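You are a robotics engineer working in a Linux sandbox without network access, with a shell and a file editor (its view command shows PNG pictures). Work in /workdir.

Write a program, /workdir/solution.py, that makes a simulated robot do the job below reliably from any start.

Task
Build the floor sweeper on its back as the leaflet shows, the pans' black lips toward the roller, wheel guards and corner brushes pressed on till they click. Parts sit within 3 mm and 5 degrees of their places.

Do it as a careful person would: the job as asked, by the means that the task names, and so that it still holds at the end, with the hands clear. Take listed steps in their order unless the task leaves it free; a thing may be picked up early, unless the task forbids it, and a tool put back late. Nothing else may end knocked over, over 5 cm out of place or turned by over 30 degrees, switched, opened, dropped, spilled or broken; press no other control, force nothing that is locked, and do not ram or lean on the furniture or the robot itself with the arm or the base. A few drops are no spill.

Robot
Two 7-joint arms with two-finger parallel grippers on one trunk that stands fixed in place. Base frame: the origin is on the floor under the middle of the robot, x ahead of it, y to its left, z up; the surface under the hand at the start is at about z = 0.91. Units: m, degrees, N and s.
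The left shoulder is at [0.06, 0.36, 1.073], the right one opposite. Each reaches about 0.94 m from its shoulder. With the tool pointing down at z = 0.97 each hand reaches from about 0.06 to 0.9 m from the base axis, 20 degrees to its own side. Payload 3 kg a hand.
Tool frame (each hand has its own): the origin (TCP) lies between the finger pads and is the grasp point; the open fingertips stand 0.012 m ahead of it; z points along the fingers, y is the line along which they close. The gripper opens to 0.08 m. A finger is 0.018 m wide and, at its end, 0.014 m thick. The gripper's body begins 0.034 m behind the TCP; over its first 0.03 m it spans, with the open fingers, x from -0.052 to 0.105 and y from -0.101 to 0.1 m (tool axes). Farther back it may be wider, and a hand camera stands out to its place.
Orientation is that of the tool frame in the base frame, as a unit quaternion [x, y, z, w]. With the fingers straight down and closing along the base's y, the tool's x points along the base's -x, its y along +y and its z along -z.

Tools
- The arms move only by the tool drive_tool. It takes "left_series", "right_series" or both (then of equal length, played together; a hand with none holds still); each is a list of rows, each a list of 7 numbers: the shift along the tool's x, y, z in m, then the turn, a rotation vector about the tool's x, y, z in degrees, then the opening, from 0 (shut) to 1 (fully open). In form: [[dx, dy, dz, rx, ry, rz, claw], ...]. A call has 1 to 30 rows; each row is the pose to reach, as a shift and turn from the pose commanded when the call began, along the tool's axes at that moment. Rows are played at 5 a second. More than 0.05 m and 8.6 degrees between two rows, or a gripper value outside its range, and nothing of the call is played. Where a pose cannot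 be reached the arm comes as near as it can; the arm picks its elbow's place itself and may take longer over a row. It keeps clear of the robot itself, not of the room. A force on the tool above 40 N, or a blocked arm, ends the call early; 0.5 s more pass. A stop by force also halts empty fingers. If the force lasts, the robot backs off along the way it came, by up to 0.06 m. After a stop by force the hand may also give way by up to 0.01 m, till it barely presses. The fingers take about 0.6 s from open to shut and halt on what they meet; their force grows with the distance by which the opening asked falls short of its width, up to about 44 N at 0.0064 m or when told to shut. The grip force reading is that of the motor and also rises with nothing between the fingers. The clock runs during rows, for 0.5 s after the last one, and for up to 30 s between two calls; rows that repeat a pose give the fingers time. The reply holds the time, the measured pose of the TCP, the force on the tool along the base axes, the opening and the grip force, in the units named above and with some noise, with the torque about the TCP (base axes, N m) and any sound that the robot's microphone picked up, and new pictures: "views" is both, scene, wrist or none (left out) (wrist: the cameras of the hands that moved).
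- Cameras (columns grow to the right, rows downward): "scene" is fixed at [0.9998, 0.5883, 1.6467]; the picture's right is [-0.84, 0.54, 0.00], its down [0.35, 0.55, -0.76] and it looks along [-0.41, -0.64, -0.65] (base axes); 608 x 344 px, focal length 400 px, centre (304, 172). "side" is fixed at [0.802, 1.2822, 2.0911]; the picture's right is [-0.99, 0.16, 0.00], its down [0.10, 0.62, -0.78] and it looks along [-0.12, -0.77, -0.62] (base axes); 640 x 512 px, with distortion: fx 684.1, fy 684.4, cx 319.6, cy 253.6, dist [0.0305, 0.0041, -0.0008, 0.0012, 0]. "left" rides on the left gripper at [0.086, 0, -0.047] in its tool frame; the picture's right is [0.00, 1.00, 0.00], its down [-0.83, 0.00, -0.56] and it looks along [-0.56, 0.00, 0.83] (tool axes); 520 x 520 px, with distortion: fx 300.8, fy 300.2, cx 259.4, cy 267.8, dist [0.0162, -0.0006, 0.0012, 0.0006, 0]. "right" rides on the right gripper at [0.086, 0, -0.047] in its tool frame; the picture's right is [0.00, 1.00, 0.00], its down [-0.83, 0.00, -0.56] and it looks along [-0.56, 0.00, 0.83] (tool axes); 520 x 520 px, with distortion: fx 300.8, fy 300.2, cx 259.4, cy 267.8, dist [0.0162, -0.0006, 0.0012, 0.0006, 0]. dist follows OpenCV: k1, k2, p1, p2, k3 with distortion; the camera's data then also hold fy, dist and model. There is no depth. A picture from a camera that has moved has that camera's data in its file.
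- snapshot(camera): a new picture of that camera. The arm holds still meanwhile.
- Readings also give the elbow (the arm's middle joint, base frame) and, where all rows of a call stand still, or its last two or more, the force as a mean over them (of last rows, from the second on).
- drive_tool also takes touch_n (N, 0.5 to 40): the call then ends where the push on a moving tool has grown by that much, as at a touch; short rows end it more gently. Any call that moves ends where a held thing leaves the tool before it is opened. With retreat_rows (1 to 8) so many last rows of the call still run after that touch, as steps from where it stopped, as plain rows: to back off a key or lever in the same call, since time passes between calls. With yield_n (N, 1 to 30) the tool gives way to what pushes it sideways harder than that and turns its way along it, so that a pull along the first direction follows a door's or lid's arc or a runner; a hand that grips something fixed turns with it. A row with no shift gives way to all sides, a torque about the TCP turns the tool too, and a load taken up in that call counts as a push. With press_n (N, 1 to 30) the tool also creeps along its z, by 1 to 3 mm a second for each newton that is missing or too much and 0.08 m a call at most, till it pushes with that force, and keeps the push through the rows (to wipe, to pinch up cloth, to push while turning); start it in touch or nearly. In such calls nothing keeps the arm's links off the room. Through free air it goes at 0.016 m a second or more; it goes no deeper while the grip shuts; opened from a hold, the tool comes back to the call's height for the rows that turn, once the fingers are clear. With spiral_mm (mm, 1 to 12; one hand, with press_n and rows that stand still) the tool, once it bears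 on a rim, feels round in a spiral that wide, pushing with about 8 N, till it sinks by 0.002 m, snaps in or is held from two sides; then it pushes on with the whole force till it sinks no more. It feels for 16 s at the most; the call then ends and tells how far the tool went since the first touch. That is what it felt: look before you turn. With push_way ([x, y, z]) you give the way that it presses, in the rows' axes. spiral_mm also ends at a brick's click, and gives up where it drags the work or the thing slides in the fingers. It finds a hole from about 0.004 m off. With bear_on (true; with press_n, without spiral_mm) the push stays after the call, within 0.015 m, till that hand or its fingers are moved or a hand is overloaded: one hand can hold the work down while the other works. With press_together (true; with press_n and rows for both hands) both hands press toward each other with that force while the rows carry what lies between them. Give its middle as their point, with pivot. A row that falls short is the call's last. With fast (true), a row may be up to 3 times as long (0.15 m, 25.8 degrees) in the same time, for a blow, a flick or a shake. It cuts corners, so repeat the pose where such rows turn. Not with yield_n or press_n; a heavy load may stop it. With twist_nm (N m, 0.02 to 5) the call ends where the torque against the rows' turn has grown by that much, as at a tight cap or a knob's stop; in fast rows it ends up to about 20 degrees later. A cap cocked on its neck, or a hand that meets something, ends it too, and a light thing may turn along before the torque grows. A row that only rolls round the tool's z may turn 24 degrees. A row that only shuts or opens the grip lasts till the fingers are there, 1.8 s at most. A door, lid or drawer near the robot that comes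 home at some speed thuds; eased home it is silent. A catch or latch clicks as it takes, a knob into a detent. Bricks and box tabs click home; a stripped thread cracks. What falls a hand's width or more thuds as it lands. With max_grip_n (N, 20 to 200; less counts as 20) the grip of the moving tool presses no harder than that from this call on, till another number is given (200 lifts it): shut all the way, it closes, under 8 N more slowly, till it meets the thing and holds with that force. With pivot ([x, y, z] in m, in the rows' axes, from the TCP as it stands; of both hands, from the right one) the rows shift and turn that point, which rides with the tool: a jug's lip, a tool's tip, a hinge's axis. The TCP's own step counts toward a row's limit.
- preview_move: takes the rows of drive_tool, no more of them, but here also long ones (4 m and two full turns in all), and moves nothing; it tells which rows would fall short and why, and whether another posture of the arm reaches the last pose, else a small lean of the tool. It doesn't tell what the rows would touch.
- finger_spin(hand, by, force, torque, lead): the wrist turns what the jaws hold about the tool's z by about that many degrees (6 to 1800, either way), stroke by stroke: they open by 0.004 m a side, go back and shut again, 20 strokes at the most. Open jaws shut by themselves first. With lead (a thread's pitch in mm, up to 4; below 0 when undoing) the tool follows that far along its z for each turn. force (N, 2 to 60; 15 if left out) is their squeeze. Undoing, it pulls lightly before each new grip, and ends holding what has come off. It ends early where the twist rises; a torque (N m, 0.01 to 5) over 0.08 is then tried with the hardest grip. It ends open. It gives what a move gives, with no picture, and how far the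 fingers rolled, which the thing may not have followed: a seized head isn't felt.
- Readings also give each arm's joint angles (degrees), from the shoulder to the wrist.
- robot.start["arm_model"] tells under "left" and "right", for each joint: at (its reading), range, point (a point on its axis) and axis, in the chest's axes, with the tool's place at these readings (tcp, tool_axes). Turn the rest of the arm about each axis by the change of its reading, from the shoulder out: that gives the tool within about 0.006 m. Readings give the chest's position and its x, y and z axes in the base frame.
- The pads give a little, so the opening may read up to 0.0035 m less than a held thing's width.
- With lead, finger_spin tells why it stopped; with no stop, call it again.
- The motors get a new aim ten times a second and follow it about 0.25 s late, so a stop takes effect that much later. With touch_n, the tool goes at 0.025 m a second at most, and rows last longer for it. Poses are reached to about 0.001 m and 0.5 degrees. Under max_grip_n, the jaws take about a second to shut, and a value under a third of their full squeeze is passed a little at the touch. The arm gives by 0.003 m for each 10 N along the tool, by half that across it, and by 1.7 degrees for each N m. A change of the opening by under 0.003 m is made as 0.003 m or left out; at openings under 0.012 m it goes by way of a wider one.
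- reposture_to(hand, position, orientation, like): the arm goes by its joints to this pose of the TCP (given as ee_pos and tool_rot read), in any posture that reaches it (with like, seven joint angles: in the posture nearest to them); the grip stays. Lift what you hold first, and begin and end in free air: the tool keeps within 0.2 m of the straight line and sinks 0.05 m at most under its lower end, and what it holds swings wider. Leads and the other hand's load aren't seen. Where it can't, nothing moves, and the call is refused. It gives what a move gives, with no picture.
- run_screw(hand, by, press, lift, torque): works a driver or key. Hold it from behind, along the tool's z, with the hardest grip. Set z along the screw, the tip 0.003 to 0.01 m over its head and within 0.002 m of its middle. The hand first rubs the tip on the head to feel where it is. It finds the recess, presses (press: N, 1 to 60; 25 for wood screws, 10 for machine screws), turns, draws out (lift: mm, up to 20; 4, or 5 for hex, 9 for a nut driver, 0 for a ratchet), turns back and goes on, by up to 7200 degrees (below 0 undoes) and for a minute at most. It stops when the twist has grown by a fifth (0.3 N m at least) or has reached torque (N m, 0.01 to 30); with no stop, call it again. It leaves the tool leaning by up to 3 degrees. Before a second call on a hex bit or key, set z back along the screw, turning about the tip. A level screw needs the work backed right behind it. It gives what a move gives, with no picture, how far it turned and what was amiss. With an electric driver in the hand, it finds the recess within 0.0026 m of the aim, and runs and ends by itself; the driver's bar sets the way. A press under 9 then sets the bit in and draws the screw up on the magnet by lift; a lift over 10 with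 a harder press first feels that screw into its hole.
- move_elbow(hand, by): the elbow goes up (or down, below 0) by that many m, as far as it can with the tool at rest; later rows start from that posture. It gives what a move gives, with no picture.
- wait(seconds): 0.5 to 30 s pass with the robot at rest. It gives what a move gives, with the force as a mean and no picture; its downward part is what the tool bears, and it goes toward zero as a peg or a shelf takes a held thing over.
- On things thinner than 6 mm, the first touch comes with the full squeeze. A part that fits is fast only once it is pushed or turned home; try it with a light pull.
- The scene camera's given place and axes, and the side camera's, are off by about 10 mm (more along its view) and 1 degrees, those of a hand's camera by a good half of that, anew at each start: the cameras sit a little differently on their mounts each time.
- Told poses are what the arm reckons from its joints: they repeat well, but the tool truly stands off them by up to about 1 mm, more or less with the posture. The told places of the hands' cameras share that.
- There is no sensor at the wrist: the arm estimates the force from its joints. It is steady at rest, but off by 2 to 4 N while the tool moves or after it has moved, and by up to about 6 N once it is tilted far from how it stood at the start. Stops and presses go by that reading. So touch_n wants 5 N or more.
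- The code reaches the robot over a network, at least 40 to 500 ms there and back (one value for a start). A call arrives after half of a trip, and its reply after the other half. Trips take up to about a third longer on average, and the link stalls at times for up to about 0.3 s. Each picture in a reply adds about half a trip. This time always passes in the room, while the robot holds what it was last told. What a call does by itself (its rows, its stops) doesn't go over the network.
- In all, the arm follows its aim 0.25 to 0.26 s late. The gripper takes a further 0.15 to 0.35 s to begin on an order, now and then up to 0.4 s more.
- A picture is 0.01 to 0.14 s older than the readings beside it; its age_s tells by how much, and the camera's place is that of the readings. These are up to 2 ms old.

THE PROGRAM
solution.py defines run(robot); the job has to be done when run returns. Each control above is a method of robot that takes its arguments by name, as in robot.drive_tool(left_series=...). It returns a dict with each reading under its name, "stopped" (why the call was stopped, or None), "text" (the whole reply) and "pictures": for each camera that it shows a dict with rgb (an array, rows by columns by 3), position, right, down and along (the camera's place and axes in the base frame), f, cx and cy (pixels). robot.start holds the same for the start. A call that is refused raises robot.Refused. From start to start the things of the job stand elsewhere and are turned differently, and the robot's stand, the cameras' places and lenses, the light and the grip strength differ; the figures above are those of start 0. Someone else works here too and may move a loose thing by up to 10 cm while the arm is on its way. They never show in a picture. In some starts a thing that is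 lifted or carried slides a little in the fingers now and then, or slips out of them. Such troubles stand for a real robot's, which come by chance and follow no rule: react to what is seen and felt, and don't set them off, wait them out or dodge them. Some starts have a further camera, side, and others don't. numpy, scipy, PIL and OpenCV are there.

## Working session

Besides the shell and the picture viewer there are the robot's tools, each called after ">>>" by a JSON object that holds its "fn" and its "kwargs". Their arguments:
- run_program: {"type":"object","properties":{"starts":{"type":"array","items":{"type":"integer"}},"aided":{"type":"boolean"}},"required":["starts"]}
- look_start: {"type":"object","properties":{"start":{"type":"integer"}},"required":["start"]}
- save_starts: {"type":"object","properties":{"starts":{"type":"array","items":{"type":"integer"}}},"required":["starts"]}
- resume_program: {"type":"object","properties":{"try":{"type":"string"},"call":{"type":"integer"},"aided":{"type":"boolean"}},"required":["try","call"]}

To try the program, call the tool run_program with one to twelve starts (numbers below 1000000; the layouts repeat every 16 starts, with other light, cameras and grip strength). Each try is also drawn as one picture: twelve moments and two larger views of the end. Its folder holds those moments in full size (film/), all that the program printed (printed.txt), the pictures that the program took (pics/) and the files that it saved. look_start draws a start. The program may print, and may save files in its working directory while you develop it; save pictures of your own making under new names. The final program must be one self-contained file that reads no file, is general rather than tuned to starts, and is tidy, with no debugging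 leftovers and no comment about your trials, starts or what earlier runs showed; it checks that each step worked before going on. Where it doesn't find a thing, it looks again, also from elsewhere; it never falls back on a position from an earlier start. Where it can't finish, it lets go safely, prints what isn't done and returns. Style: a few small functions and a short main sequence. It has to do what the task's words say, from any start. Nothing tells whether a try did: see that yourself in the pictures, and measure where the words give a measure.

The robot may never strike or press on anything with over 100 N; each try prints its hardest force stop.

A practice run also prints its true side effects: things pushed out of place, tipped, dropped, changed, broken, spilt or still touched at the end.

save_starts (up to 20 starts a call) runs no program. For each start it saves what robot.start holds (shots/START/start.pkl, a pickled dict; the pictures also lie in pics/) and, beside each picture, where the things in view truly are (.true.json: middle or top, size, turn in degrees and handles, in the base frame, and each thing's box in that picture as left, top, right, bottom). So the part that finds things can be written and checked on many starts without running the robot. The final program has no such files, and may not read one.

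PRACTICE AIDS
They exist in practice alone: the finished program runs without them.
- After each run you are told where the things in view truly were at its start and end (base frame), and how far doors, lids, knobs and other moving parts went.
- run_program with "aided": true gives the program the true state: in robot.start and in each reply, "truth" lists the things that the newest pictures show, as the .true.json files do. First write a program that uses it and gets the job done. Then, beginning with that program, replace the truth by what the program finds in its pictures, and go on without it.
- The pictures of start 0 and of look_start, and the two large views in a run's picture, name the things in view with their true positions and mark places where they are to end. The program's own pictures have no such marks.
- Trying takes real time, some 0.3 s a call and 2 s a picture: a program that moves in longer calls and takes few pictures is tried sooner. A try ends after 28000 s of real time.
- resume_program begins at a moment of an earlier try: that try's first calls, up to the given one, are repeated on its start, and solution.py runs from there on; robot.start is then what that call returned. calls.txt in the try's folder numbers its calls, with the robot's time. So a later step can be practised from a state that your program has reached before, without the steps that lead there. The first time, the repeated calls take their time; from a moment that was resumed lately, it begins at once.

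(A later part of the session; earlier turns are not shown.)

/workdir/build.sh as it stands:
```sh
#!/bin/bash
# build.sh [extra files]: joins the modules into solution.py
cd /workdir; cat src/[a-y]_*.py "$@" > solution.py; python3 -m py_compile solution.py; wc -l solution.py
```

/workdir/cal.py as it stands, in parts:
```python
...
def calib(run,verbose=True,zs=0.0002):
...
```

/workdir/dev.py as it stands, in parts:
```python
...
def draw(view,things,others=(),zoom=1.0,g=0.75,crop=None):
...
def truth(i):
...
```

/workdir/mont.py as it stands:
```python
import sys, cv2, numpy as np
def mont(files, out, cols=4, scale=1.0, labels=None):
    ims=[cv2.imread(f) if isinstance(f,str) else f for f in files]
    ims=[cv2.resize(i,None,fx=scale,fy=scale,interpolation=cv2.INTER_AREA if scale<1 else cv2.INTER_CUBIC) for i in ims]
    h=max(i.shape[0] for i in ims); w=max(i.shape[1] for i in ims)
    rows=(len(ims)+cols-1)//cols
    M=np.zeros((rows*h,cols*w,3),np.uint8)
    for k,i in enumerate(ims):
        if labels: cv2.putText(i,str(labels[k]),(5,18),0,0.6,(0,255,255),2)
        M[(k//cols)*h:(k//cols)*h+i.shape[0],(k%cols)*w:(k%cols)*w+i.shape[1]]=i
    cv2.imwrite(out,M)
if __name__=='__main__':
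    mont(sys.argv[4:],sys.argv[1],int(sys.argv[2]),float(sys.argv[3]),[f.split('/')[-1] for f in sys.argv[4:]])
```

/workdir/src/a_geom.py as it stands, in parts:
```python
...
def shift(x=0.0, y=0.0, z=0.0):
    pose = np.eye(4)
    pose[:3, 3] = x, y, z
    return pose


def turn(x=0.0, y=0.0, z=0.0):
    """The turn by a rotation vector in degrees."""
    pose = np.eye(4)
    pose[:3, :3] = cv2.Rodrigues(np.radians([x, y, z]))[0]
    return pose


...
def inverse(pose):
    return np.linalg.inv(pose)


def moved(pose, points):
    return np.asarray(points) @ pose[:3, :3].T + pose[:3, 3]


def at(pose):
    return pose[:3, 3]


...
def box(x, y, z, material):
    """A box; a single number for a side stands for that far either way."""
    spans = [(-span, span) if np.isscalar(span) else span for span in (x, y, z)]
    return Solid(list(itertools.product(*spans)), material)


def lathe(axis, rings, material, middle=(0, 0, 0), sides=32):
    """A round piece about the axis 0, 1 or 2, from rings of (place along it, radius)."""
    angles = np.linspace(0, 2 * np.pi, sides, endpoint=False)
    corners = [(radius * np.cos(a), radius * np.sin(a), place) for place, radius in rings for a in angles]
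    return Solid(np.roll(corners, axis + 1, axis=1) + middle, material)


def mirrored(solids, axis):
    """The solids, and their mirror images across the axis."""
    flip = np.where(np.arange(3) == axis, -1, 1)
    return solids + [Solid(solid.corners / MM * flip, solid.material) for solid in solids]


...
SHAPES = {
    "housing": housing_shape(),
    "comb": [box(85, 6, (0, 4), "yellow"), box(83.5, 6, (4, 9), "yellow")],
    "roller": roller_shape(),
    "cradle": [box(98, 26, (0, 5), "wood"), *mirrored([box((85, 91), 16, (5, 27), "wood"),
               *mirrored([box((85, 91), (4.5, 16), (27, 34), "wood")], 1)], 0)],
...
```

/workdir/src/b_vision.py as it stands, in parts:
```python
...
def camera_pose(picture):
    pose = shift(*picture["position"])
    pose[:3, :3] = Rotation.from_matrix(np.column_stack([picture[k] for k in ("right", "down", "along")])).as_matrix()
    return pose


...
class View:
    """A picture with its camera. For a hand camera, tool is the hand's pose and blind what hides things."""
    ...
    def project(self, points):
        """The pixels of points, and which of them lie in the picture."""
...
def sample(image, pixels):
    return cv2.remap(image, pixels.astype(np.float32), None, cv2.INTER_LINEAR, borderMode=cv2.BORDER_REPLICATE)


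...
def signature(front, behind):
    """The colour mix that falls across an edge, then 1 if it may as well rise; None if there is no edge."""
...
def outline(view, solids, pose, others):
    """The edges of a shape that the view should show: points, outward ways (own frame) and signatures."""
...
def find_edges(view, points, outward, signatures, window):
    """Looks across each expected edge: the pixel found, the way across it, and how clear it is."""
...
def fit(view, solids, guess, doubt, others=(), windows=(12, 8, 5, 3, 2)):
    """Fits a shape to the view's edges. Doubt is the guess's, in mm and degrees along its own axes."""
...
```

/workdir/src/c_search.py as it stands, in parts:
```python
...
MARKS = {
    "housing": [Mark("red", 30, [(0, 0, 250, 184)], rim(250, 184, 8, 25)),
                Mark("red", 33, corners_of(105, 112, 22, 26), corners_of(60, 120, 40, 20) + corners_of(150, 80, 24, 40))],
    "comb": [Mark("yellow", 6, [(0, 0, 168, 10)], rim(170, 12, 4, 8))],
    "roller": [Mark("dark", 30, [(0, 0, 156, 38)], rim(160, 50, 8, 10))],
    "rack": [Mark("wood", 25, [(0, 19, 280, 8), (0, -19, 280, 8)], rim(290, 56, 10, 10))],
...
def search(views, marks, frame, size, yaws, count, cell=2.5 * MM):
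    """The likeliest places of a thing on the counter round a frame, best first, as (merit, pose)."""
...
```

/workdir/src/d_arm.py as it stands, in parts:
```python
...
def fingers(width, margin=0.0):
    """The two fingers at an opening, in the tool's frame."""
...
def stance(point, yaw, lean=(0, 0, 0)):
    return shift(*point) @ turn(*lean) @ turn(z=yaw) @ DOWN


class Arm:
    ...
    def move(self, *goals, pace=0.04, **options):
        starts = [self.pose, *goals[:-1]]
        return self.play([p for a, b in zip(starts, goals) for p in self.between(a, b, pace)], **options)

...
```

View /workdir/start0/pics/000_side.png

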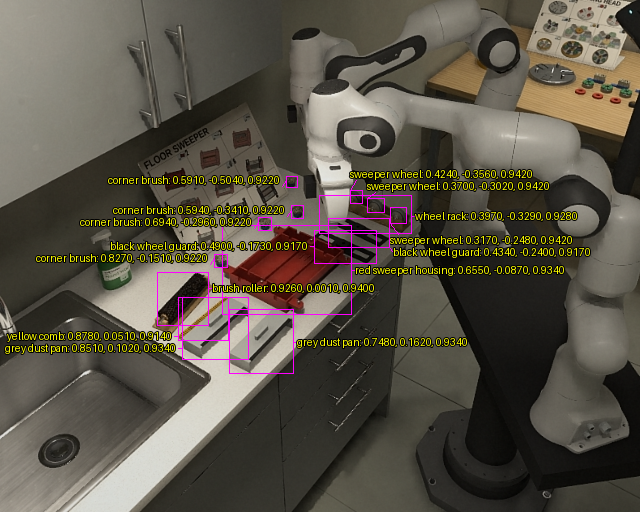

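View /workdir/start0/pics/000_scene.png

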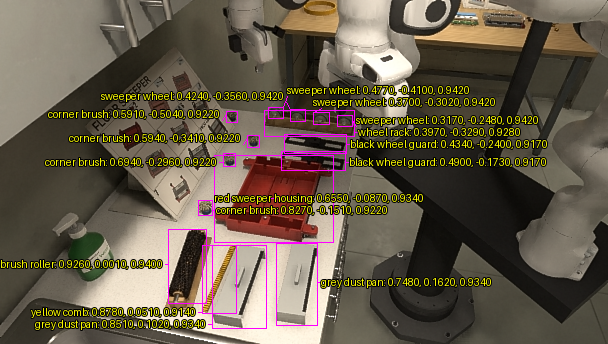

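```bash
cd /workdir && cat > t1.py <<'E'
from dev import *
import sys
r=sys.argv[1]
d=pickle.load(open(r+'/log.pkl','rb'))
mont([l['pic']['rgb'][...,::-1].copy() for l in d['log']],'v/a.png',5,0.7,[l['side'][0]+l['tag'][0]+str(i) for i,l in enumerate(d['log'])])
E
python3 t1.py runs/006_start0
```

```text
(no output)
```

View /workdir/v/a.png

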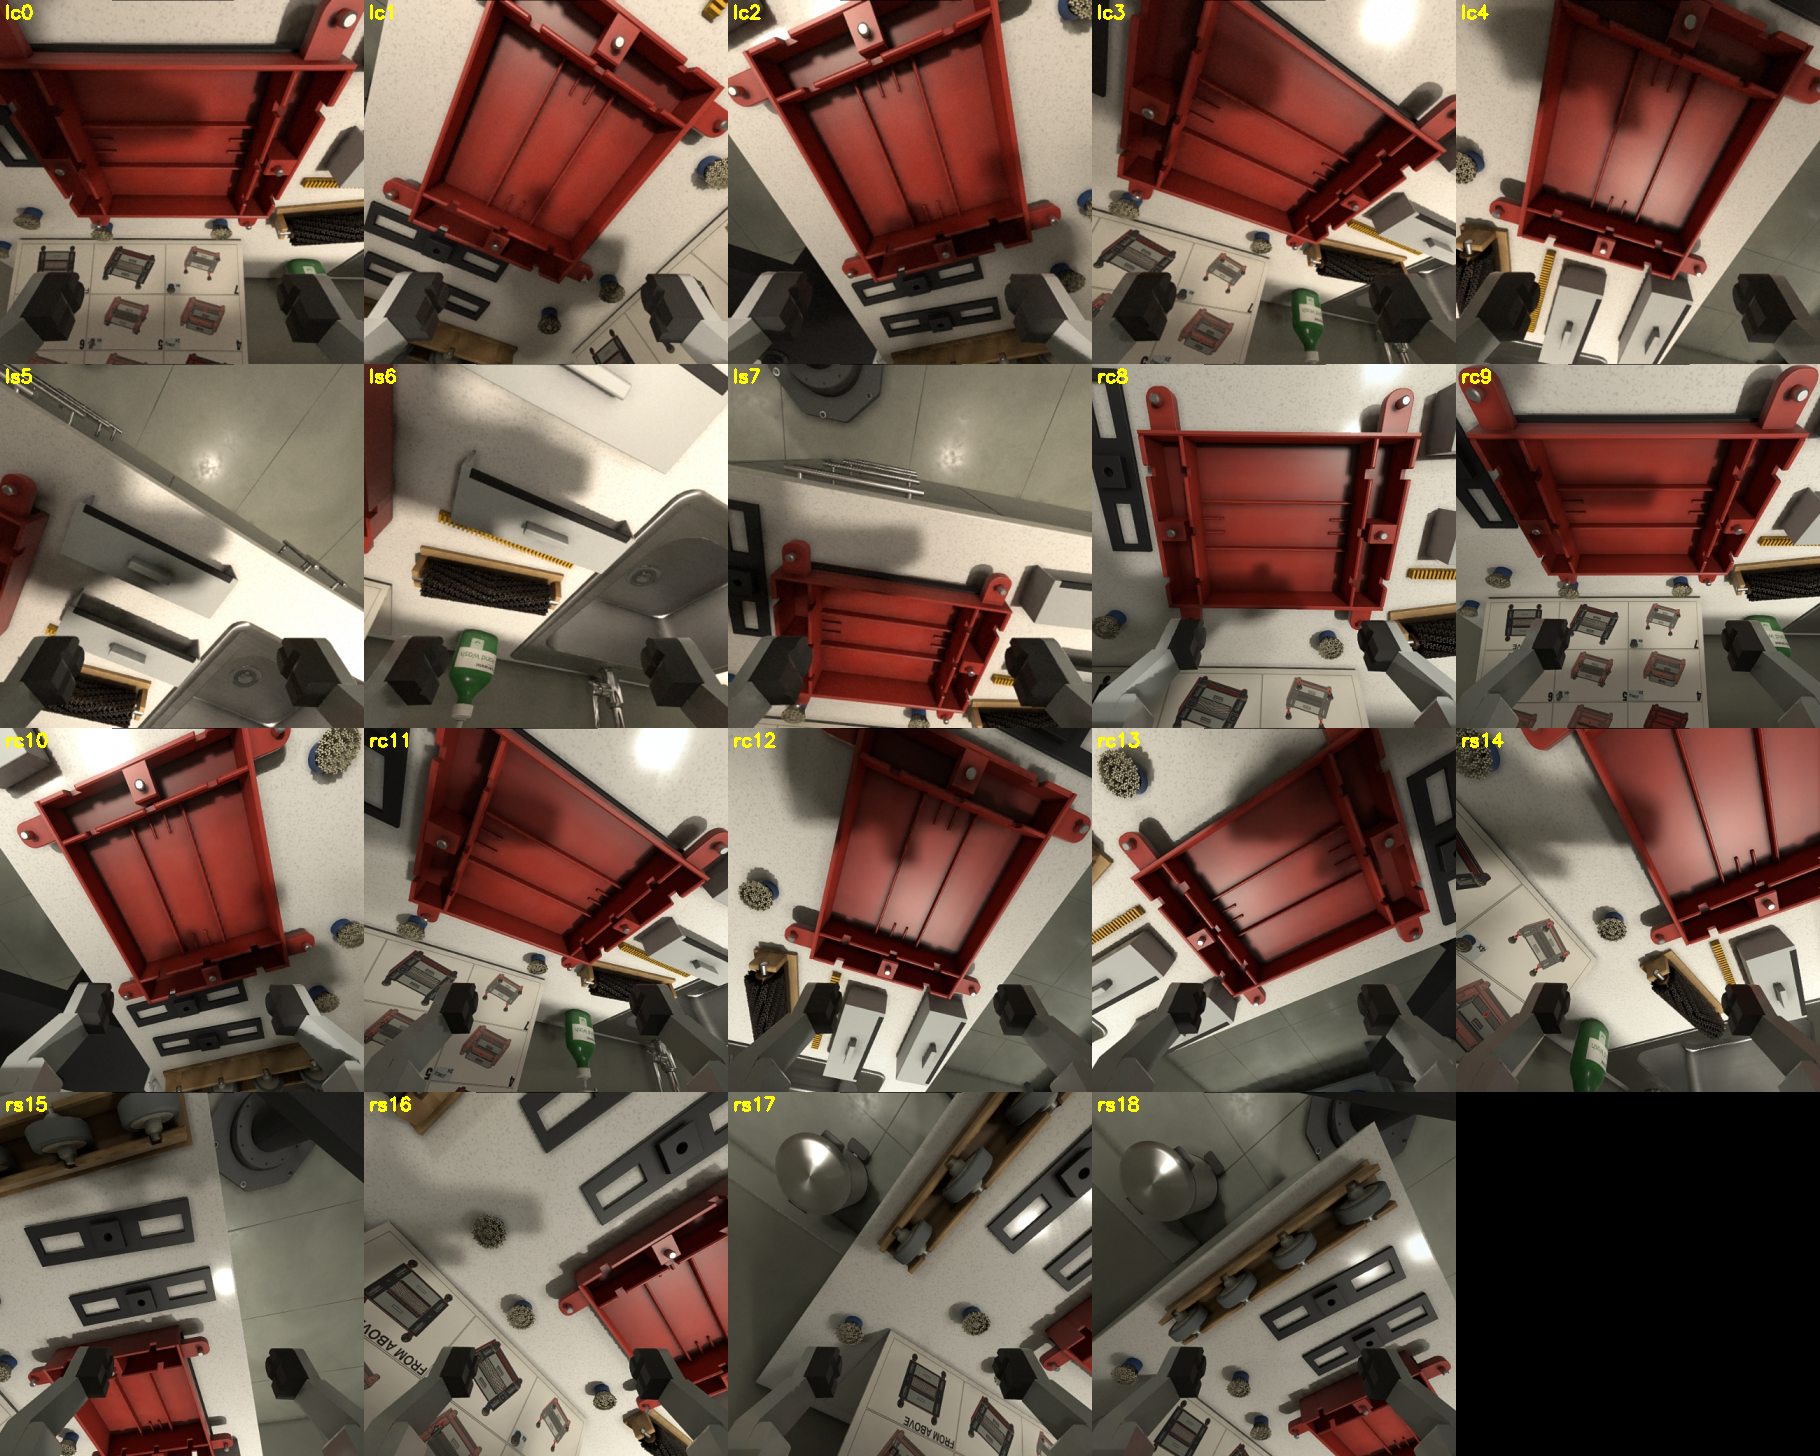

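```bash
cd /workdir && python3 -c "
import pickle
for s in (0,4,5,7):
    d=pickle.load(open(f'runs/006_start{s}/log.pkl','rb'))
    print(s,[(l['side'][0],l['width'],round(l['pic']['f'])) for l in d['log']][::3])
"; head -c 1500 runs/006_start0/calls.txt; cat runs/006_start0/printed.txt; python3 -c "
import cv2
from mont import mont
mont(['runs/006_start0/pics/000_left.png','runs/006_start0/pics/000_right.png','runs/006_start0/pics/027_right.png'],'v/a.png',3,0.8)"
```

```text
0 [('l', 0.08, 301), ('l', 0.08, 301), ('l', 0.08, 301), ('r', 0.08, 301), ('r', 0.08, 301), ('r', 0.08, 301), ('r', 0.08, 301)]
4 [('l', 0.0801, 301), ('l', 0.0801, 301), ('l', 0.0801, 301), ('l', 0.0801, 301), ('l', 0.0801, 301), ('l', 0.0801, 301)]
5 [('l', 0.08, 301), ('l', 0.08, 301), ('l', 0.08, 301), ('l', 0.08, 301), ('r', 0.08, 301), ('r', 0.08, 301), ('r', 0.08, 301), ('r', 0.08, 301)]
7 [('l', 0.0801, 301), ('l', 0.0801, 301), ('l', 0.0801, 301), ('l', 0.0801, 301), ('l', 0.0801, 301), ('r', 0.0801, 301), ('r', 0.0801, 301)]
1 3.9 s drive_tool
2 4.9 s drive_tool
3 8.0 s drive_tool
4 10.4 s drive_tool
5 10.5 s snapshot
6 13.8 s drive_tool
7 13.9 s snapshot
8 16.1 s drive_tool
9 16.2 s snapshot
10 20.8 s drive_tool
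11 20.9 s snapshot
12 24.1 s drive_tool
13 24.2 s snapshot
14 27.4 s drive_tool
15 27.5 s snapshot
16 28.9 s drive_tool
17 29.0 s snapshot
18 31.1 s drive_tool
19 31.2 s snapshot
20 35.8 s drive_tool
21 40.1 s drive_tool
22 40.2 s snapshot
23 42.2 s drive_tool
24 42.3 s snapshot
25 47.3 s drive_tool
26 50.7 s drive_tool
27 50.7 s snapshot
28 55.8 s drive_tool
29 58.1 s drive_tool
30 58.2 s snapshot
31 61.4 s drive_tool
32 61.5 s snapshot
33 63.5 s drive_tool
34 63.6 s snapshot
35 66.8 s drive_tool
36 66.9 s snapshot
37 69.4 s drive_tool
38 69.5 s snapshot
39 71.3 s drive_tool
40 71.4 s snapshot
41 73.0 s drive_tool
42 73.1 s snapshot
43 74.7 s drive_tool
44 74.7 s snapshot
45 77.9 s drive_tool
MOVE right None [ 0.003  0.     0.003  0.349  0.168 -0.257]
[('l', 'c'), ('l', 'c'), ('l', 'c'), ('l', 'c'), ('l', 'c'), ('l', 's'), ('l', 's'), ('l', 's'), ('r', 'c'), ('r', 'c'), ('r', 'c'), ('r', 'c'), ('r', 'c'), ('r', 'c'), ('r', 's'), ('r', 's'), ('r', 's'), ('r', 's'), ('r', 's')]
```

View /workdir/v/a.png

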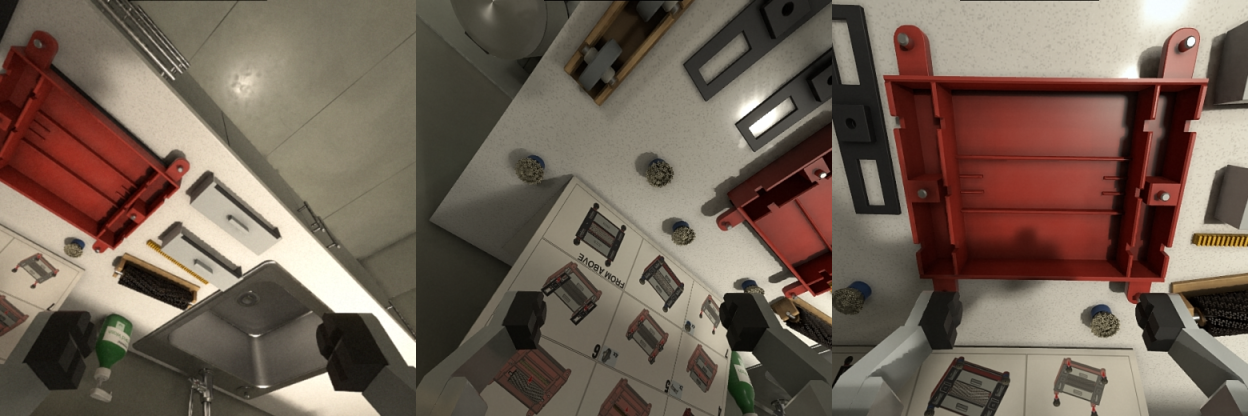

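```bash
cd /workdir && python3 cal.py runs/006_start0 && cat > t1.py <<'E'
from dev import *
from cal import calib
o=calib('runs/006_start0',False)
ims=[]
for s in o:
    v=o[s]['views'][0]
    im=draw(v,[(SHAPES['housing'],o[s]['H'])],zoom=1.5)
    for so in fingers(0.08):
        h=cv2.convexHull((v.project(moved(v.tool,so.corners))[0]*1.5).astype(np.int32)); cv2.polylines(im,[h],True,(255,255,0),1)
    ims.append(im)
mont(ims,'v/a.png',2)
E
python3 t1.py
```

```text
start0 left 0 [0.56, 0.83, 0.73, 0.88, 0.8] [5.8 1.4 11.7 | 0.36 -2.10 3.63] [ 0.6563 -0.0875  0.9101] -139.27 [2.67 0.5  0.64 1.28 0.54]
   free z [-0.2 0.9 11.9 | 0.23 0.20 -0.63] [0.0 -0.1 0.2 | -0.27 0.10 4.81] rms [0.21 0.11 0.3  0.28 0.21]
start0 left 1 [0.76, 0.8, 0.75, 0.88, 0.83] [-0.2 0.9 12.0 | 0.23 0.20 -0.62] [ 0.6562 -0.0874  0.91  ] -134.47 [0.2  0.11 0.3  0.28 0.21]
start0 right 0 [0.9, 0.76, 0.84, 0.91, 0.36, 0.88] [-3.6 -1.6 -10.6 | -0.30 -0.16 -0.37] [ 0.655  -0.0873  0.91  ] -135.13 [0.57 0.37 0.66 0.56 7.57 0.95]
   free z [-4.7 -1.0 -11.5 | -0.21 0.03 -0.50] [0.1 -0.7 0.8 | -0.08 0.06 0.23] rms [0.3  0.43 0.39 0.51 0.7  0.74]
start0 right 1 [0.88, 0.75, 0.86, 0.91, 0.88, 0.88] [-4.7 -1.4 -10.9 | -0.21 0.03 -0.49] [ 0.6545 -0.0869  0.91  ] -134.91 [0.36 0.49 0.37 0.47 0.7  0.74]
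```

View /workdir/v/a.png

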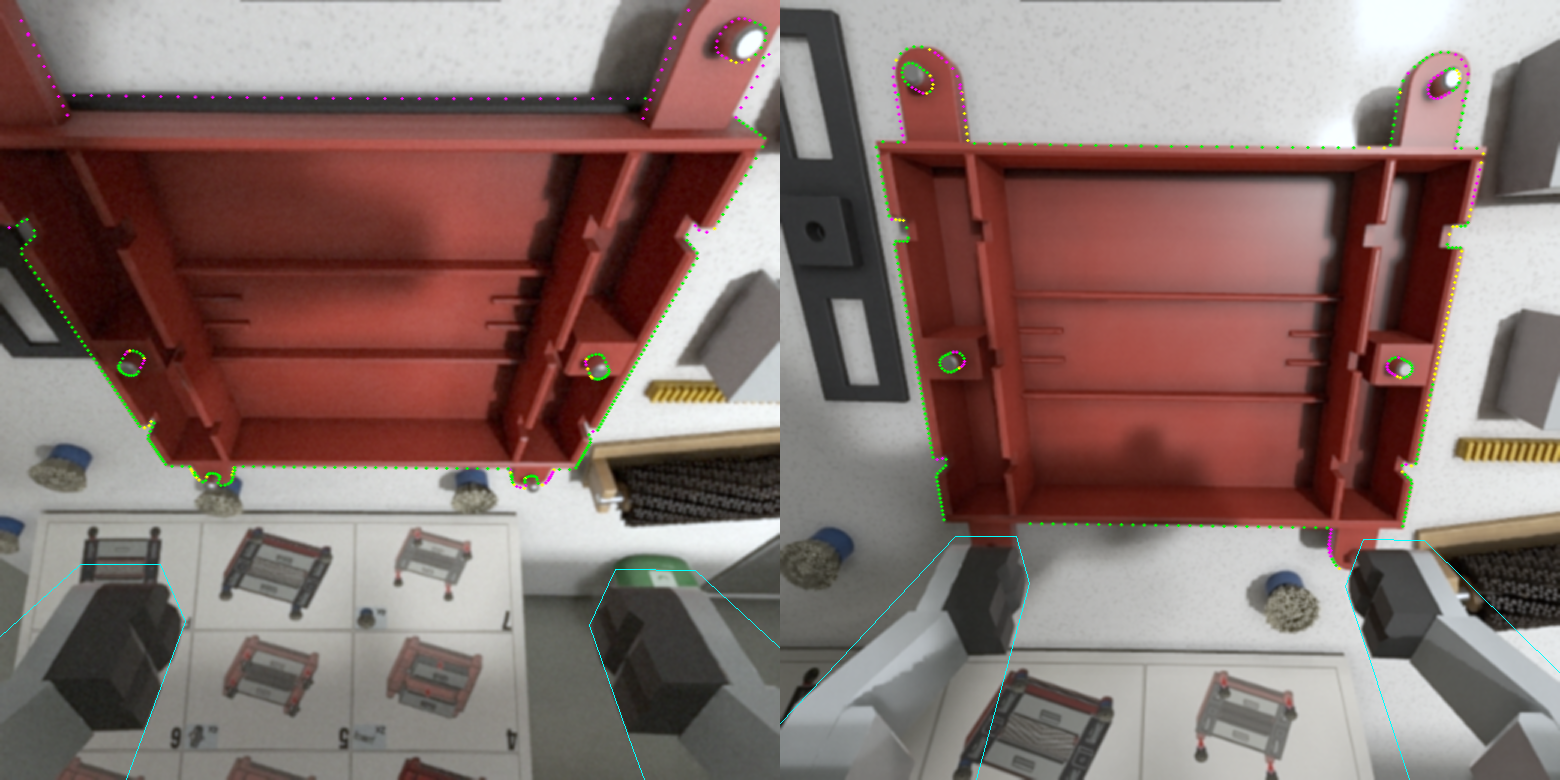

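```bash
cd /workdir && cat > x/hand.py <<'E'

import pickle
def run(robot):
    L, R = [Arm(robot, s) for s in ("left", "right")]
    R.move(stance((*at(R.pose)[:2], 1.1), 0), stance((0.38, -0.14, 1.1), 0))
    L.move(stance((0.42, 0.2, 1.16), 0), stance((0.38, 0.06, 1.22), -90) @ turn(y=-56))
    log = []
    for yaw, op in ((0, 0.08), (45, 0.08), (90, 0.08), (-90, 0.08), (-90, 0.0), (-135, 0.03)):
        R.opening = op
        print(R.move(stance((0.38, -0.14, 1.1), yaw)), R.width)
        log.append(dict(pic=robot.snapshot(camera="left")["pictures"]["left"], R=R.pose, told=L.told_mount, w=R.width))
    pickle.dump(log, open("log.pkl", "wb"))
    print(R.reply["text"]); print(R.reply.keys())
E
./build.sh x/hand.py
```

```text
535 solution.py
```

>>> {"fn": "run_program", "kwargs": {"starts": [0], "aided": true}}

```text
start 0: the program ran to its end; ended at 31 s after 17 calls; force stops 0; side effects: none; picture: runs/007_start0/film.png
truly, at the start (base frame, m): red sweeper housing middle [0.655, -0.087, 0.934], turned -135.0 degrees; yellow comb middle [0.878, 0.051, 0.914], turned -135.0 degrees; brush roller middle [0.926, 0.001, 0.94], turned -125.0 degrees; grey dust pan middle [0.748, 0.162, 0.934], turned -132.0 degrees; grey dust pan middle [0.851, 0.102, 0.934], turned -134.0 degrees; sweeper wheel middle [0.317, -0.248, 0.942], turned -135.0 degrees; sweeper wheel middle [0.37, -0.302, 0.942], turned -135.0 degrees; sweeper wheel middle [0.424, -0.356, 0.942], turned -135.0 degrees; sweeper wheel middle [0.477, -0.41, 0.942], turned -135.0 degrees; black wheel guard middle [0.49, -0.173, 0.917], turned -136.0 degrees; black wheel guard middle [0.434, -0.24, 0.917], turned -139.0 degrees; corner brush middle [0.827, -0.151, 0.922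], turned 18.0 degrees; corner brush middle [0.694, -0.296, 0.922], turned 76.0 degrees; corner brush middle [0.594, -0.341, 0.922], turned 177.0 degrees; corner brush middle [0.591, -0.504, 0.922], turned 22.0 degrees; wheel rack middle [0.397, -0.329, 0.928], turned -135.0 degrees
truly, at the end (base frame, m): red sweeper housing middle [0.655, -0.087, 0.934], turned -135.0 degrees; yellow comb middle [0.878, 0.051, 0.914], turned -135.0 degrees; brush roller middle [0.926, 0.001, 0.94], turned -125.0 degrees; grey dust pan middle [0.748, 0.162, 0.934], turned -132.0 degrees; grey dust pan middle [0.851, 0.102, 0.934], turned -134.0 degrees; sweeper wheel middle [0.317, -0.248, 0.942], turned -135.0 degrees; sweeper wheel middle [0.37, -0.302, 0.942], turned -135.0 degrees; sweeper wheel middle [0.424, -0.356, 0.942], turned -135.0 degrees; sweeper wheel middle [0.477, -0.41, 0.942], turned -135.0 degrees; black wheel guard middle [0.49, -0.173, 0.917], turned -136.0 degrees; black wheel guard middle [0.434, -0.24, 0.917], turned -139.0 degrees; corner brush middle [0.827, -0.151, 0.922], turned 18.0 degrees; corner brush middle [0.694, -0.296, 0.922], turned 76.0 degrees; corner brush middle [0.594, -0.341, 0.922], turned 177.0 degrees; corner brush middle [0.591, -0.504, 0.922], turned 22.0 degrees; wheel rack middle [0.397, -0.329, 0.928], turned -135.0 degrees
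None 0.08
None 0.08
None 0.08
None 0.08
None 0.0
None 0.0301
clock: 31.2
left_ee_pos: [0.3799, 0.0603, 1.2192]
left_tool_rot: [0.621, 0.627, -0.332, 0.332]
left_contact_force: [-1.5, -1.9, -0.5]
left_torque: [-0.04, -0.19, 0.24]
left_width: 0.08
left_grip_force: 0.1
left_joint angles: [60.6, -42.4, -24.1, 147.8, 41.0, 41.3, -76.7]
left_elbow: [0.0118, 0.514, 1.3569]
right_ee_pos: [0.3802, -0.1396, 1.1002]
right_tool_rot: [0.924, 0.383, 0.0, 0.001]
right_contact_force: [-1.2, 1.0, -0.1]
right_torque: [-0.24, -0.13, -0.08]
right_width: 0.0301
right_grip_force: 0.0
right_joint angles: [56.9, -31.4, -19.8, 143.3, -11.1, 67.0, -180.9]
right_elbow: [0.03, -0.4579, 1.3831]
right joints allow a turn about the tool's z of: [360.0, -70.0]
chest position: [-0.0, -0.0, 1.0729]
chest axes: [[1.0, 0.0, 0.0001], [0.0, 1.0, 0.0], [-0.0001, 0.0, 1.0]]
dict_keys(['stopped', 'text', 'clock', 'left_ee_pos', 'left_tool_rot', 'left_contact_force', 'left_torque', 'left_width', 'left_grip_force', 'left_joint angles', 'left_elbow', 'right_ee_pos', 'right_tool_rot', 'right_contact_force', 'right_torque', 'right_width', 'right_grip_force', 'right_joint angles', 'right_elbow', "right joints allow a turn about the tool's z of", 'chest position', 'chest axes', 'truth', 'pictures'])
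```

```bash
cd /workdir && cat > t1.py <<'E'
from dev import *
log=pickle.load(open('runs/007_start0/log.pkl','rb')); M=pickle.load(open('runs/006_start0/cal.pkl','rb'))
ims=[]
for l in log:
    tool=camera_pose(l['pic'])@inverse(l['told']); v=View(l['pic'],tool@M['left']['mount'])
    # rectified on the plane through the right TCP facing the camera
    xs=np.arange(-0.14,0.14,0.0005); zs=np.arange(0.24,-0.03,-0.0005); X,Z=np.meshgrid(xs,zs)
    P=at(l['R'])+np.stack([-X,0*X,Z],-1)
    im=sample((255*(l['pic']['rgb'][...,::-1]/255)**0.6).astype(np.uint8),v.project(P)[0]).copy()
    for x in range(-120,121,20):
        cv2.putText(im,str(x),((x+140)*2-10,535),0,0.4,(0,255,255),1)
        for z in range(-20,230,20):
            cv2.drawMarker(im,((x+140)*2,(240-z)*2),(0,255,255),0,4); cv2.putText(im,str(z),(0,(240-z)*2+4),0,0.4,(0,255,255),1)
    ims.append(im)
print(at(v.camera)-at(l['R']))
mont(ims,'v/a.png',3)
E
python3 t1.py
```

```text
[-0.00031061  0.27439482  0.07580002]
```

View /workdir/v/a.png

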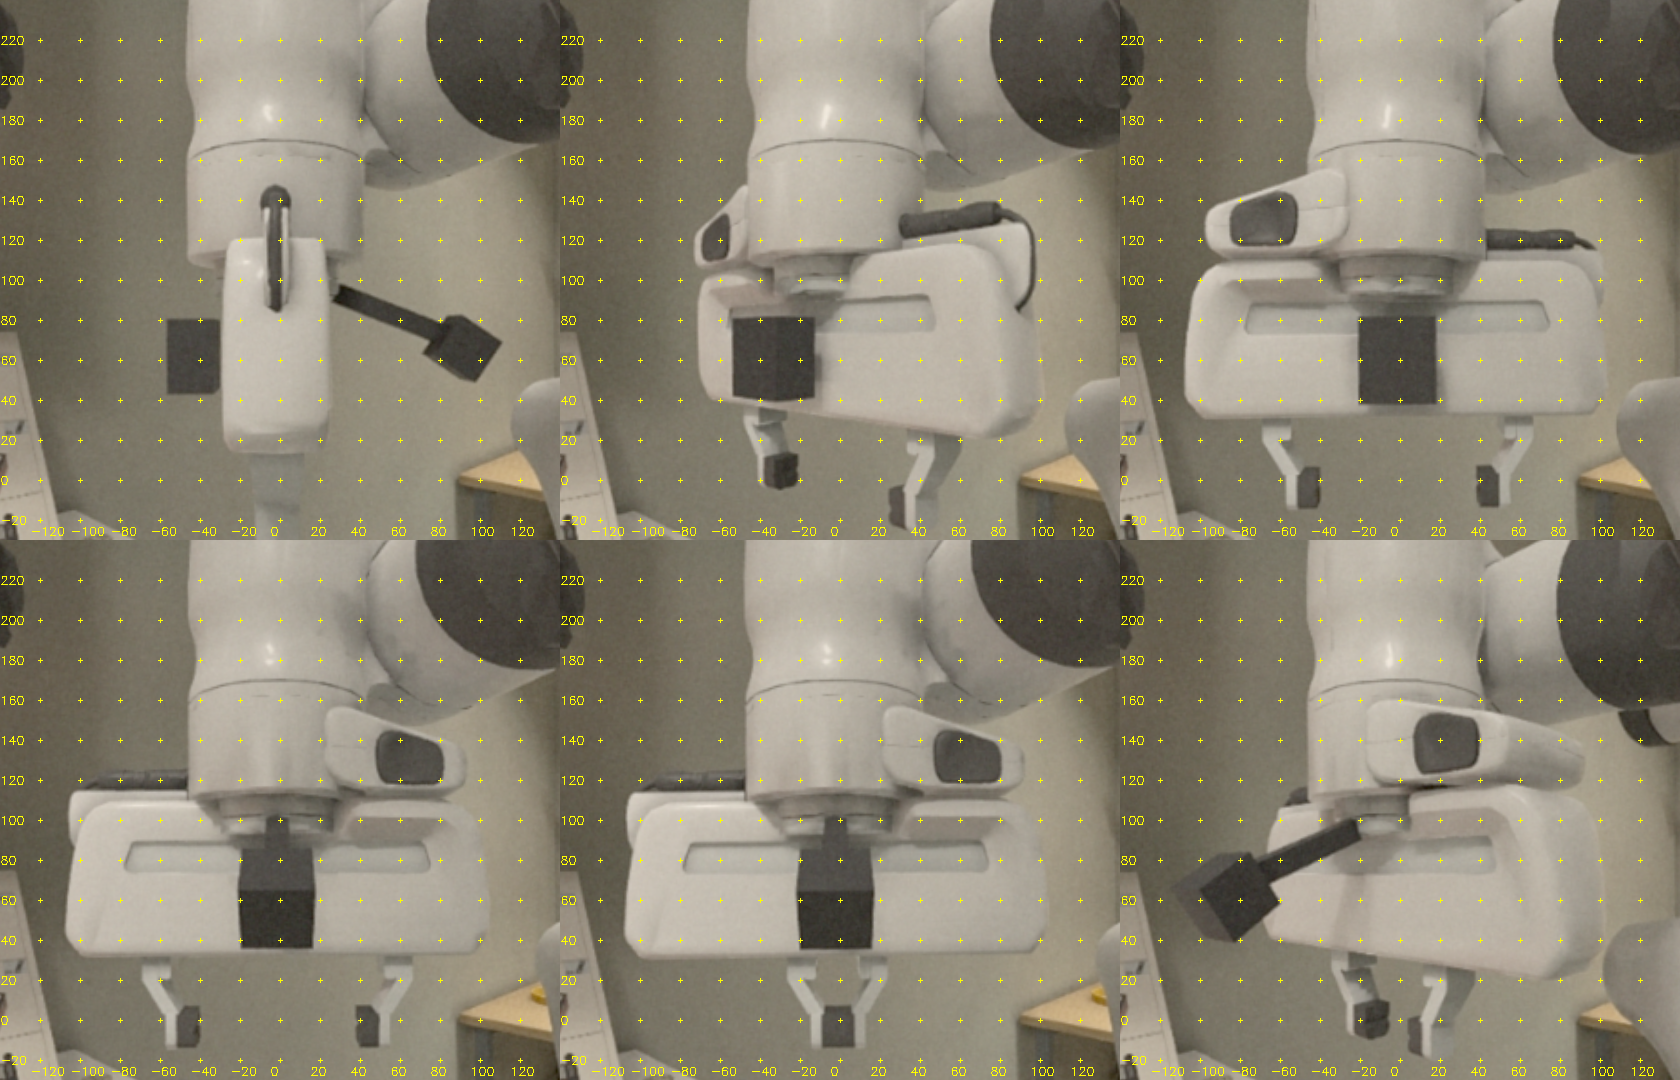

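```bash
cd /workdir && cat > t1.py <<'E'
from dev import *
from cal import calib
import sys
def cached(r):
    d=pickle.load(open(r+'/log.pkl','rb')); c=pickle.load(open(r+'/cal.pkl','rb')); out=[]
    for l in d['log']:
        if l['side'] not in c: continue
        tool=camera_pose(l['pic'])@inverse(l['told']); v=View(l['pic'],tool@c[l['side']]['mount'],tool,[(fingers(l['width'],2),tool)]); v.H=c[l['side']]['H']; v.tag=l['tag']; v.side=l['side']; v.rgb=l['pic']['rgb']; out.append(v)
    return out
if __name__=='__main__':
    C=[]
    for s in (0,4,5,7):
        for v in cached(f'runs/006_start{s}'):
            for a in (1,-1):
                for b in (1,-1):
                    P=moved(v.H,(a*.105,b*.115,.035)); px,ok=v.project(P)
                    if ok and (px>45).all() and (px<475).all() and px[1]<360: C.append((np.linalg.norm(P-at(v.camera)),v,px))
    C.sort(key=lambda c:c[0]); ims=[]
    for d,v,px in C[:18]:
        f=fit(v,SHAPES['housing'],v.H,(2,2,2,.5,.5,.5),windows=(4,3,2))
        im=draw(v,[(SHAPES['housing'],f.pose)],zoom=3); c=(px*3).astype(int); ims.append(im[c[1]-135:c[1]+135,c[0]-135:c[0]+135].copy())
    mont(ims,'v/a.png',6)
E
cp t1.py cch.py; python3 t1.py
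```

```text
(no output)
```

View /workdir/v/a.png

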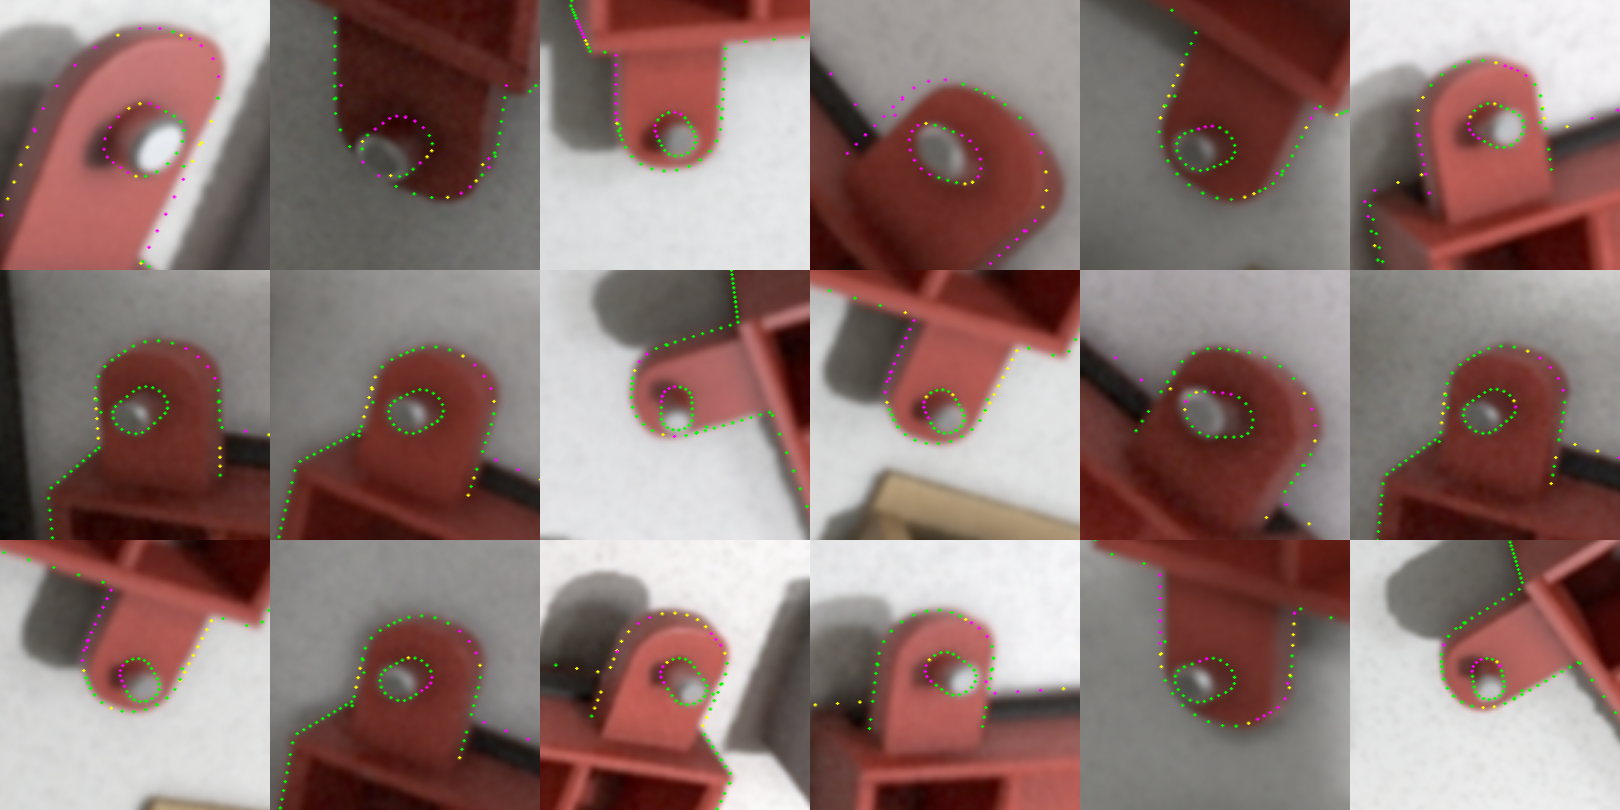

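```bash
cd /workdir && cat > tune.py <<'E'
from dev import *
def quality(solids,obs):
    tot=n=0
    for v,T,others in obs:
        p,o,s=outline(v,solids,T,others)
        if len(p)<8: continue
        f,a,c=find_edges(v,moved(T,p),o@T[:3,:3].T,s,3); m=((f-v.project(moved(T,p))[0])*a).sum(1)
        tot+=(c/(1+(m/0.7)**2)).sum(); n+=len(p)
    return tot/n
def tune(fn,P,obs,rounds=(1.0,0.5,0.25),doubt=(2,2,0.3,.3,.3,1),refit=True):
    P=dict(P)
    for st in rounds:
        S=fn(**P)
        if refit: obs=[(v,fit(v,S,T,doubt,o,(4,3,2)).pose,o) for v,T,o in obs]
        q=quality(S,obs)
        for k in P:
            for sg in (1,-1):
                n=0
                while n<4:
                    Q=dict(P); Q[k]+=sg*st
                    try: r=quality(fn(**Q),obs)
                    except Exception: break
                    if r>q+1e-4: P,q=Q,r; n+=1
                    else: break
                if n: break
        print(round(q,3),P,flush=True)
    return P,obs
E
cat > t1.py <<'E'
from tune import *
from cch import cached
def H(ew=12,ez0=25,ez1=33,eu=105,ev=115,pu=105,pv=115,ph=42,gu=105.5,gh=49,pr=3,bz0=15,bz1=25,bv=96,bu=115):
    def pin(x,y,foot,top): return [lathe(2,[(foot,4),(top-1,4)],"plain",(x,y,0),16),lathe(2,[(top-1.2,4),(top-1,4),(top,pr)],"pin",(x,y,0),16)]
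    quarter = [box((86, 90), (4.5, 53.5), (28, 40), "red"), box((86, 90), (62.5, 88), (28, 40), "red"),
               box((121, 125), (62.5, 88), (28, 40), "red"),
               box((eu-ew, eu+ew), (92, ev), (ez0, ez1), "red"),
               lathe(2, [(ez0, ew), (ez1, ew)], "red", (eu, ev, 0), 24), *pin(pu, pv, ez1,ph)]
    side = [box((86, 90), 88, (4, 28), "red"), box((121, 125), 88, (4, 28), "red"),
            box((121, 125), 53.5, (28, 40), "red"), box((95.5, 121), 10, (4, 40), "red"), *pin(gu, 0, 40,gh)]
    end = [box(125, (88, 92), (4, 40), "red"), box(bu, (92, bv), (bz0, bz1), "black")]
    return [box(125, 92, (0, 4), "red"), *mirrored(mirrored(quarter, 1) + side, 0), *mirrored(end, 1)]
obs=[(v,v.H,()) for s in (0,4,5,7) for v in cached(f'runs/006_start{s}') if v.tag=='cal'][::2]
import inspect
tune(H,{k:p.default for k,p in inspect.signature(H).parameters.items()},obs,doubt=(2,2,2,.5,.5,.5))
E
(time python3 t1.py) > v/t1.txt 2>&1 &
cat > t2.py <<'E'
from dev import *
from cch import cached
for s in (0,4,5,7):
    V=cached(f'runs/006_start{s}'); H=V[0].H; tr=truth(s)
    for kind,tk,n,yaws in (('comb','comb',1,np.arange(-90,90,4)),('roller','roller',1,np.arange(-90,90,6)),('rack','rack',1,np.arange(-90,90,4)),('guard','guard',2,np.arange(-90,90,5)),('pan','pan',2,np.arange(-180,180,4)),('brush','brush',4,[0])):
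        t=time.time(); F=search(V,MARKS[kind],H@shift(0.04,0.05),(0.48,0.33),yaws,n+2); t=time.time()-t
        print(s,kind,'%.1fs'%t,['%.2f/%d'%(m,min(np.linalg.norm((at(T)-at(G))[:2]) for G in tr[tk])*1000) for m,T in F])
E
python3 t2.py; wait; cat v/t1.txt
```

```text
0 comb 8.2s ['0.33/2', '0.26/29', '0.23/54']
0 roller 2.3s ['0.60/8', '0.48/17', '0.48/562']
0 rack 3.2s ['0.85/1', '0.74/26', '0.74/28']
0 guard 5.2s ['0.88/1', '0.78/2', '0.52/715', '0.47/23']
0 pan 14.3s ['0.85/2', '0.84/50', '0.81/2', '0.77/51']
0 brush 0.9s ['0.48/2', '0.44/4', '0.41/3', '0.39/3', '0.13/188', '0.05/108']
4 comb 3.8s ['0.74/2', '0.62/24', '0.60/27']
4 roller 2.0s ['0.83/6', '0.66/31', '0.61/19']
4 rack 2.6s ['0.81/5', '0.73/32', '0.68/27']
4 guard 4.1s ['0.89/1', '0.83/1', '0.48/25', '0.48/688']
4 pan 13.7s ['0.89/235', '0.82/232', '0.80/238', '0.78/50']
4 brush 0.7s ['0.46/2', '0.46/4', '0.45/3', '0.37/4', '0.05/147', '0.02/89']
5 comb 4.3s ['0.73/3', '0.60/24', '0.56/26']
5 roller 1.7s ['0.81/4', '0.63/21', '0.58/31']
0.719 {'ew': 11.0, 'ez0': 29.0, 'ez1': 33, 'eu': 105, 'ev': 115, 'pu': 105, 'pv': 115, 'ph': 42, 'gu': 105.5, 'gh': 49, 'pr': 3, 'bz0': 11.0, 'bz1': 24.0, 'bv': 96, 'bu': 119.0}
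0.743 {'ew': 11.0, 'ez0': 30.0, 'ez1': 33, 'eu': 105, 'ev': 115.5, 'pu': 105, 'pv': 115, 'ph': 42, 'gu': 105.5, 'gh': 48.5, 'pr': 3.5, 'bz0': 11.0, 'bz1': 24.0, 'bv': 96, 'bu': 119.0}
0.75 {'ew': 11.0, 'ez0': 30.0, 'ez1': 32.75, 'eu': 105, 'ev': 115.75, 'pu': 105, 'pv': 115, 'ph': 41.75, 'gu': 105.5, 'gh': 48.5, 'pr': 3.5, 'bz0': 11.0, 'bz1': 24.0, 'bv': 96, 'bu': 119.0}

real	1m10.053s
user	1m6.294s
sys	0m2.754sTraceback (most recent call last):
  File "/workdir/t2.py", line 7, in <module>
    print(s,kind,'%.1fs'%t,['%.2f/%d'%(m,min(np.linalg.norm((at(T)-at(G))[:2]) for G in tr[tk])*1000) for m,T in F])
                                                                                        ~~^^^^
KeyError: 'rack'
```

```bash
cd /workdir && cat > t1.py <<'E'
from dev import *
from cch import cached
ims=[]
for s,ks in ((0,(0,9,16)),(7,None),(4,None)):
    V=cached(f'runs/006_start{s}'); H=V[0].H
    if ks is None:
        P=moved(H,[(u,0.25+h*0.5,h) for u in np.linspace(-.15,.3,10) for h in np.linspace(0,.26,8)])
        ks=np.argsort([-(v.project(P)[1]).sum() for v in V])[:3]
    for k in ks:
        v=V[k]
        us=np.arange(-0.25,0.4,0.001); ts=np.arange(0.33,-0.04,-0.001); U,T=np.meshgrid(us,ts)
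        v0={0:0.232,7:0.25,4:0.25}[s]
        P=moved(H,np.stack([U,v0+T*np.sin(np.radians(27)),T*np.cos(np.radians(27))],-1))
        px,ok=v.project(P); im=sample((255*(v.rgb[...,::-1]/255)**0.7).astype(np.uint8),px).copy()*ok[...,None].astype(np.uint8)
        for x in range(-200,400,50):
            cv2.putText(im,str(x),(x+250-10,365),0,0.4,(0,255,255),1)
            for z in range(0,330,50):
                cv2.drawMarker(im,(x+250,330-z),(0,255,255),0,5); cv2.putText(im,str(z),(0,330-z+4),0,0.4,(0,255,255),1)
        ims.append(im)
mont(ims,'v/a.png',3)
E
python3 t1.py
```

```text
(no output)
```

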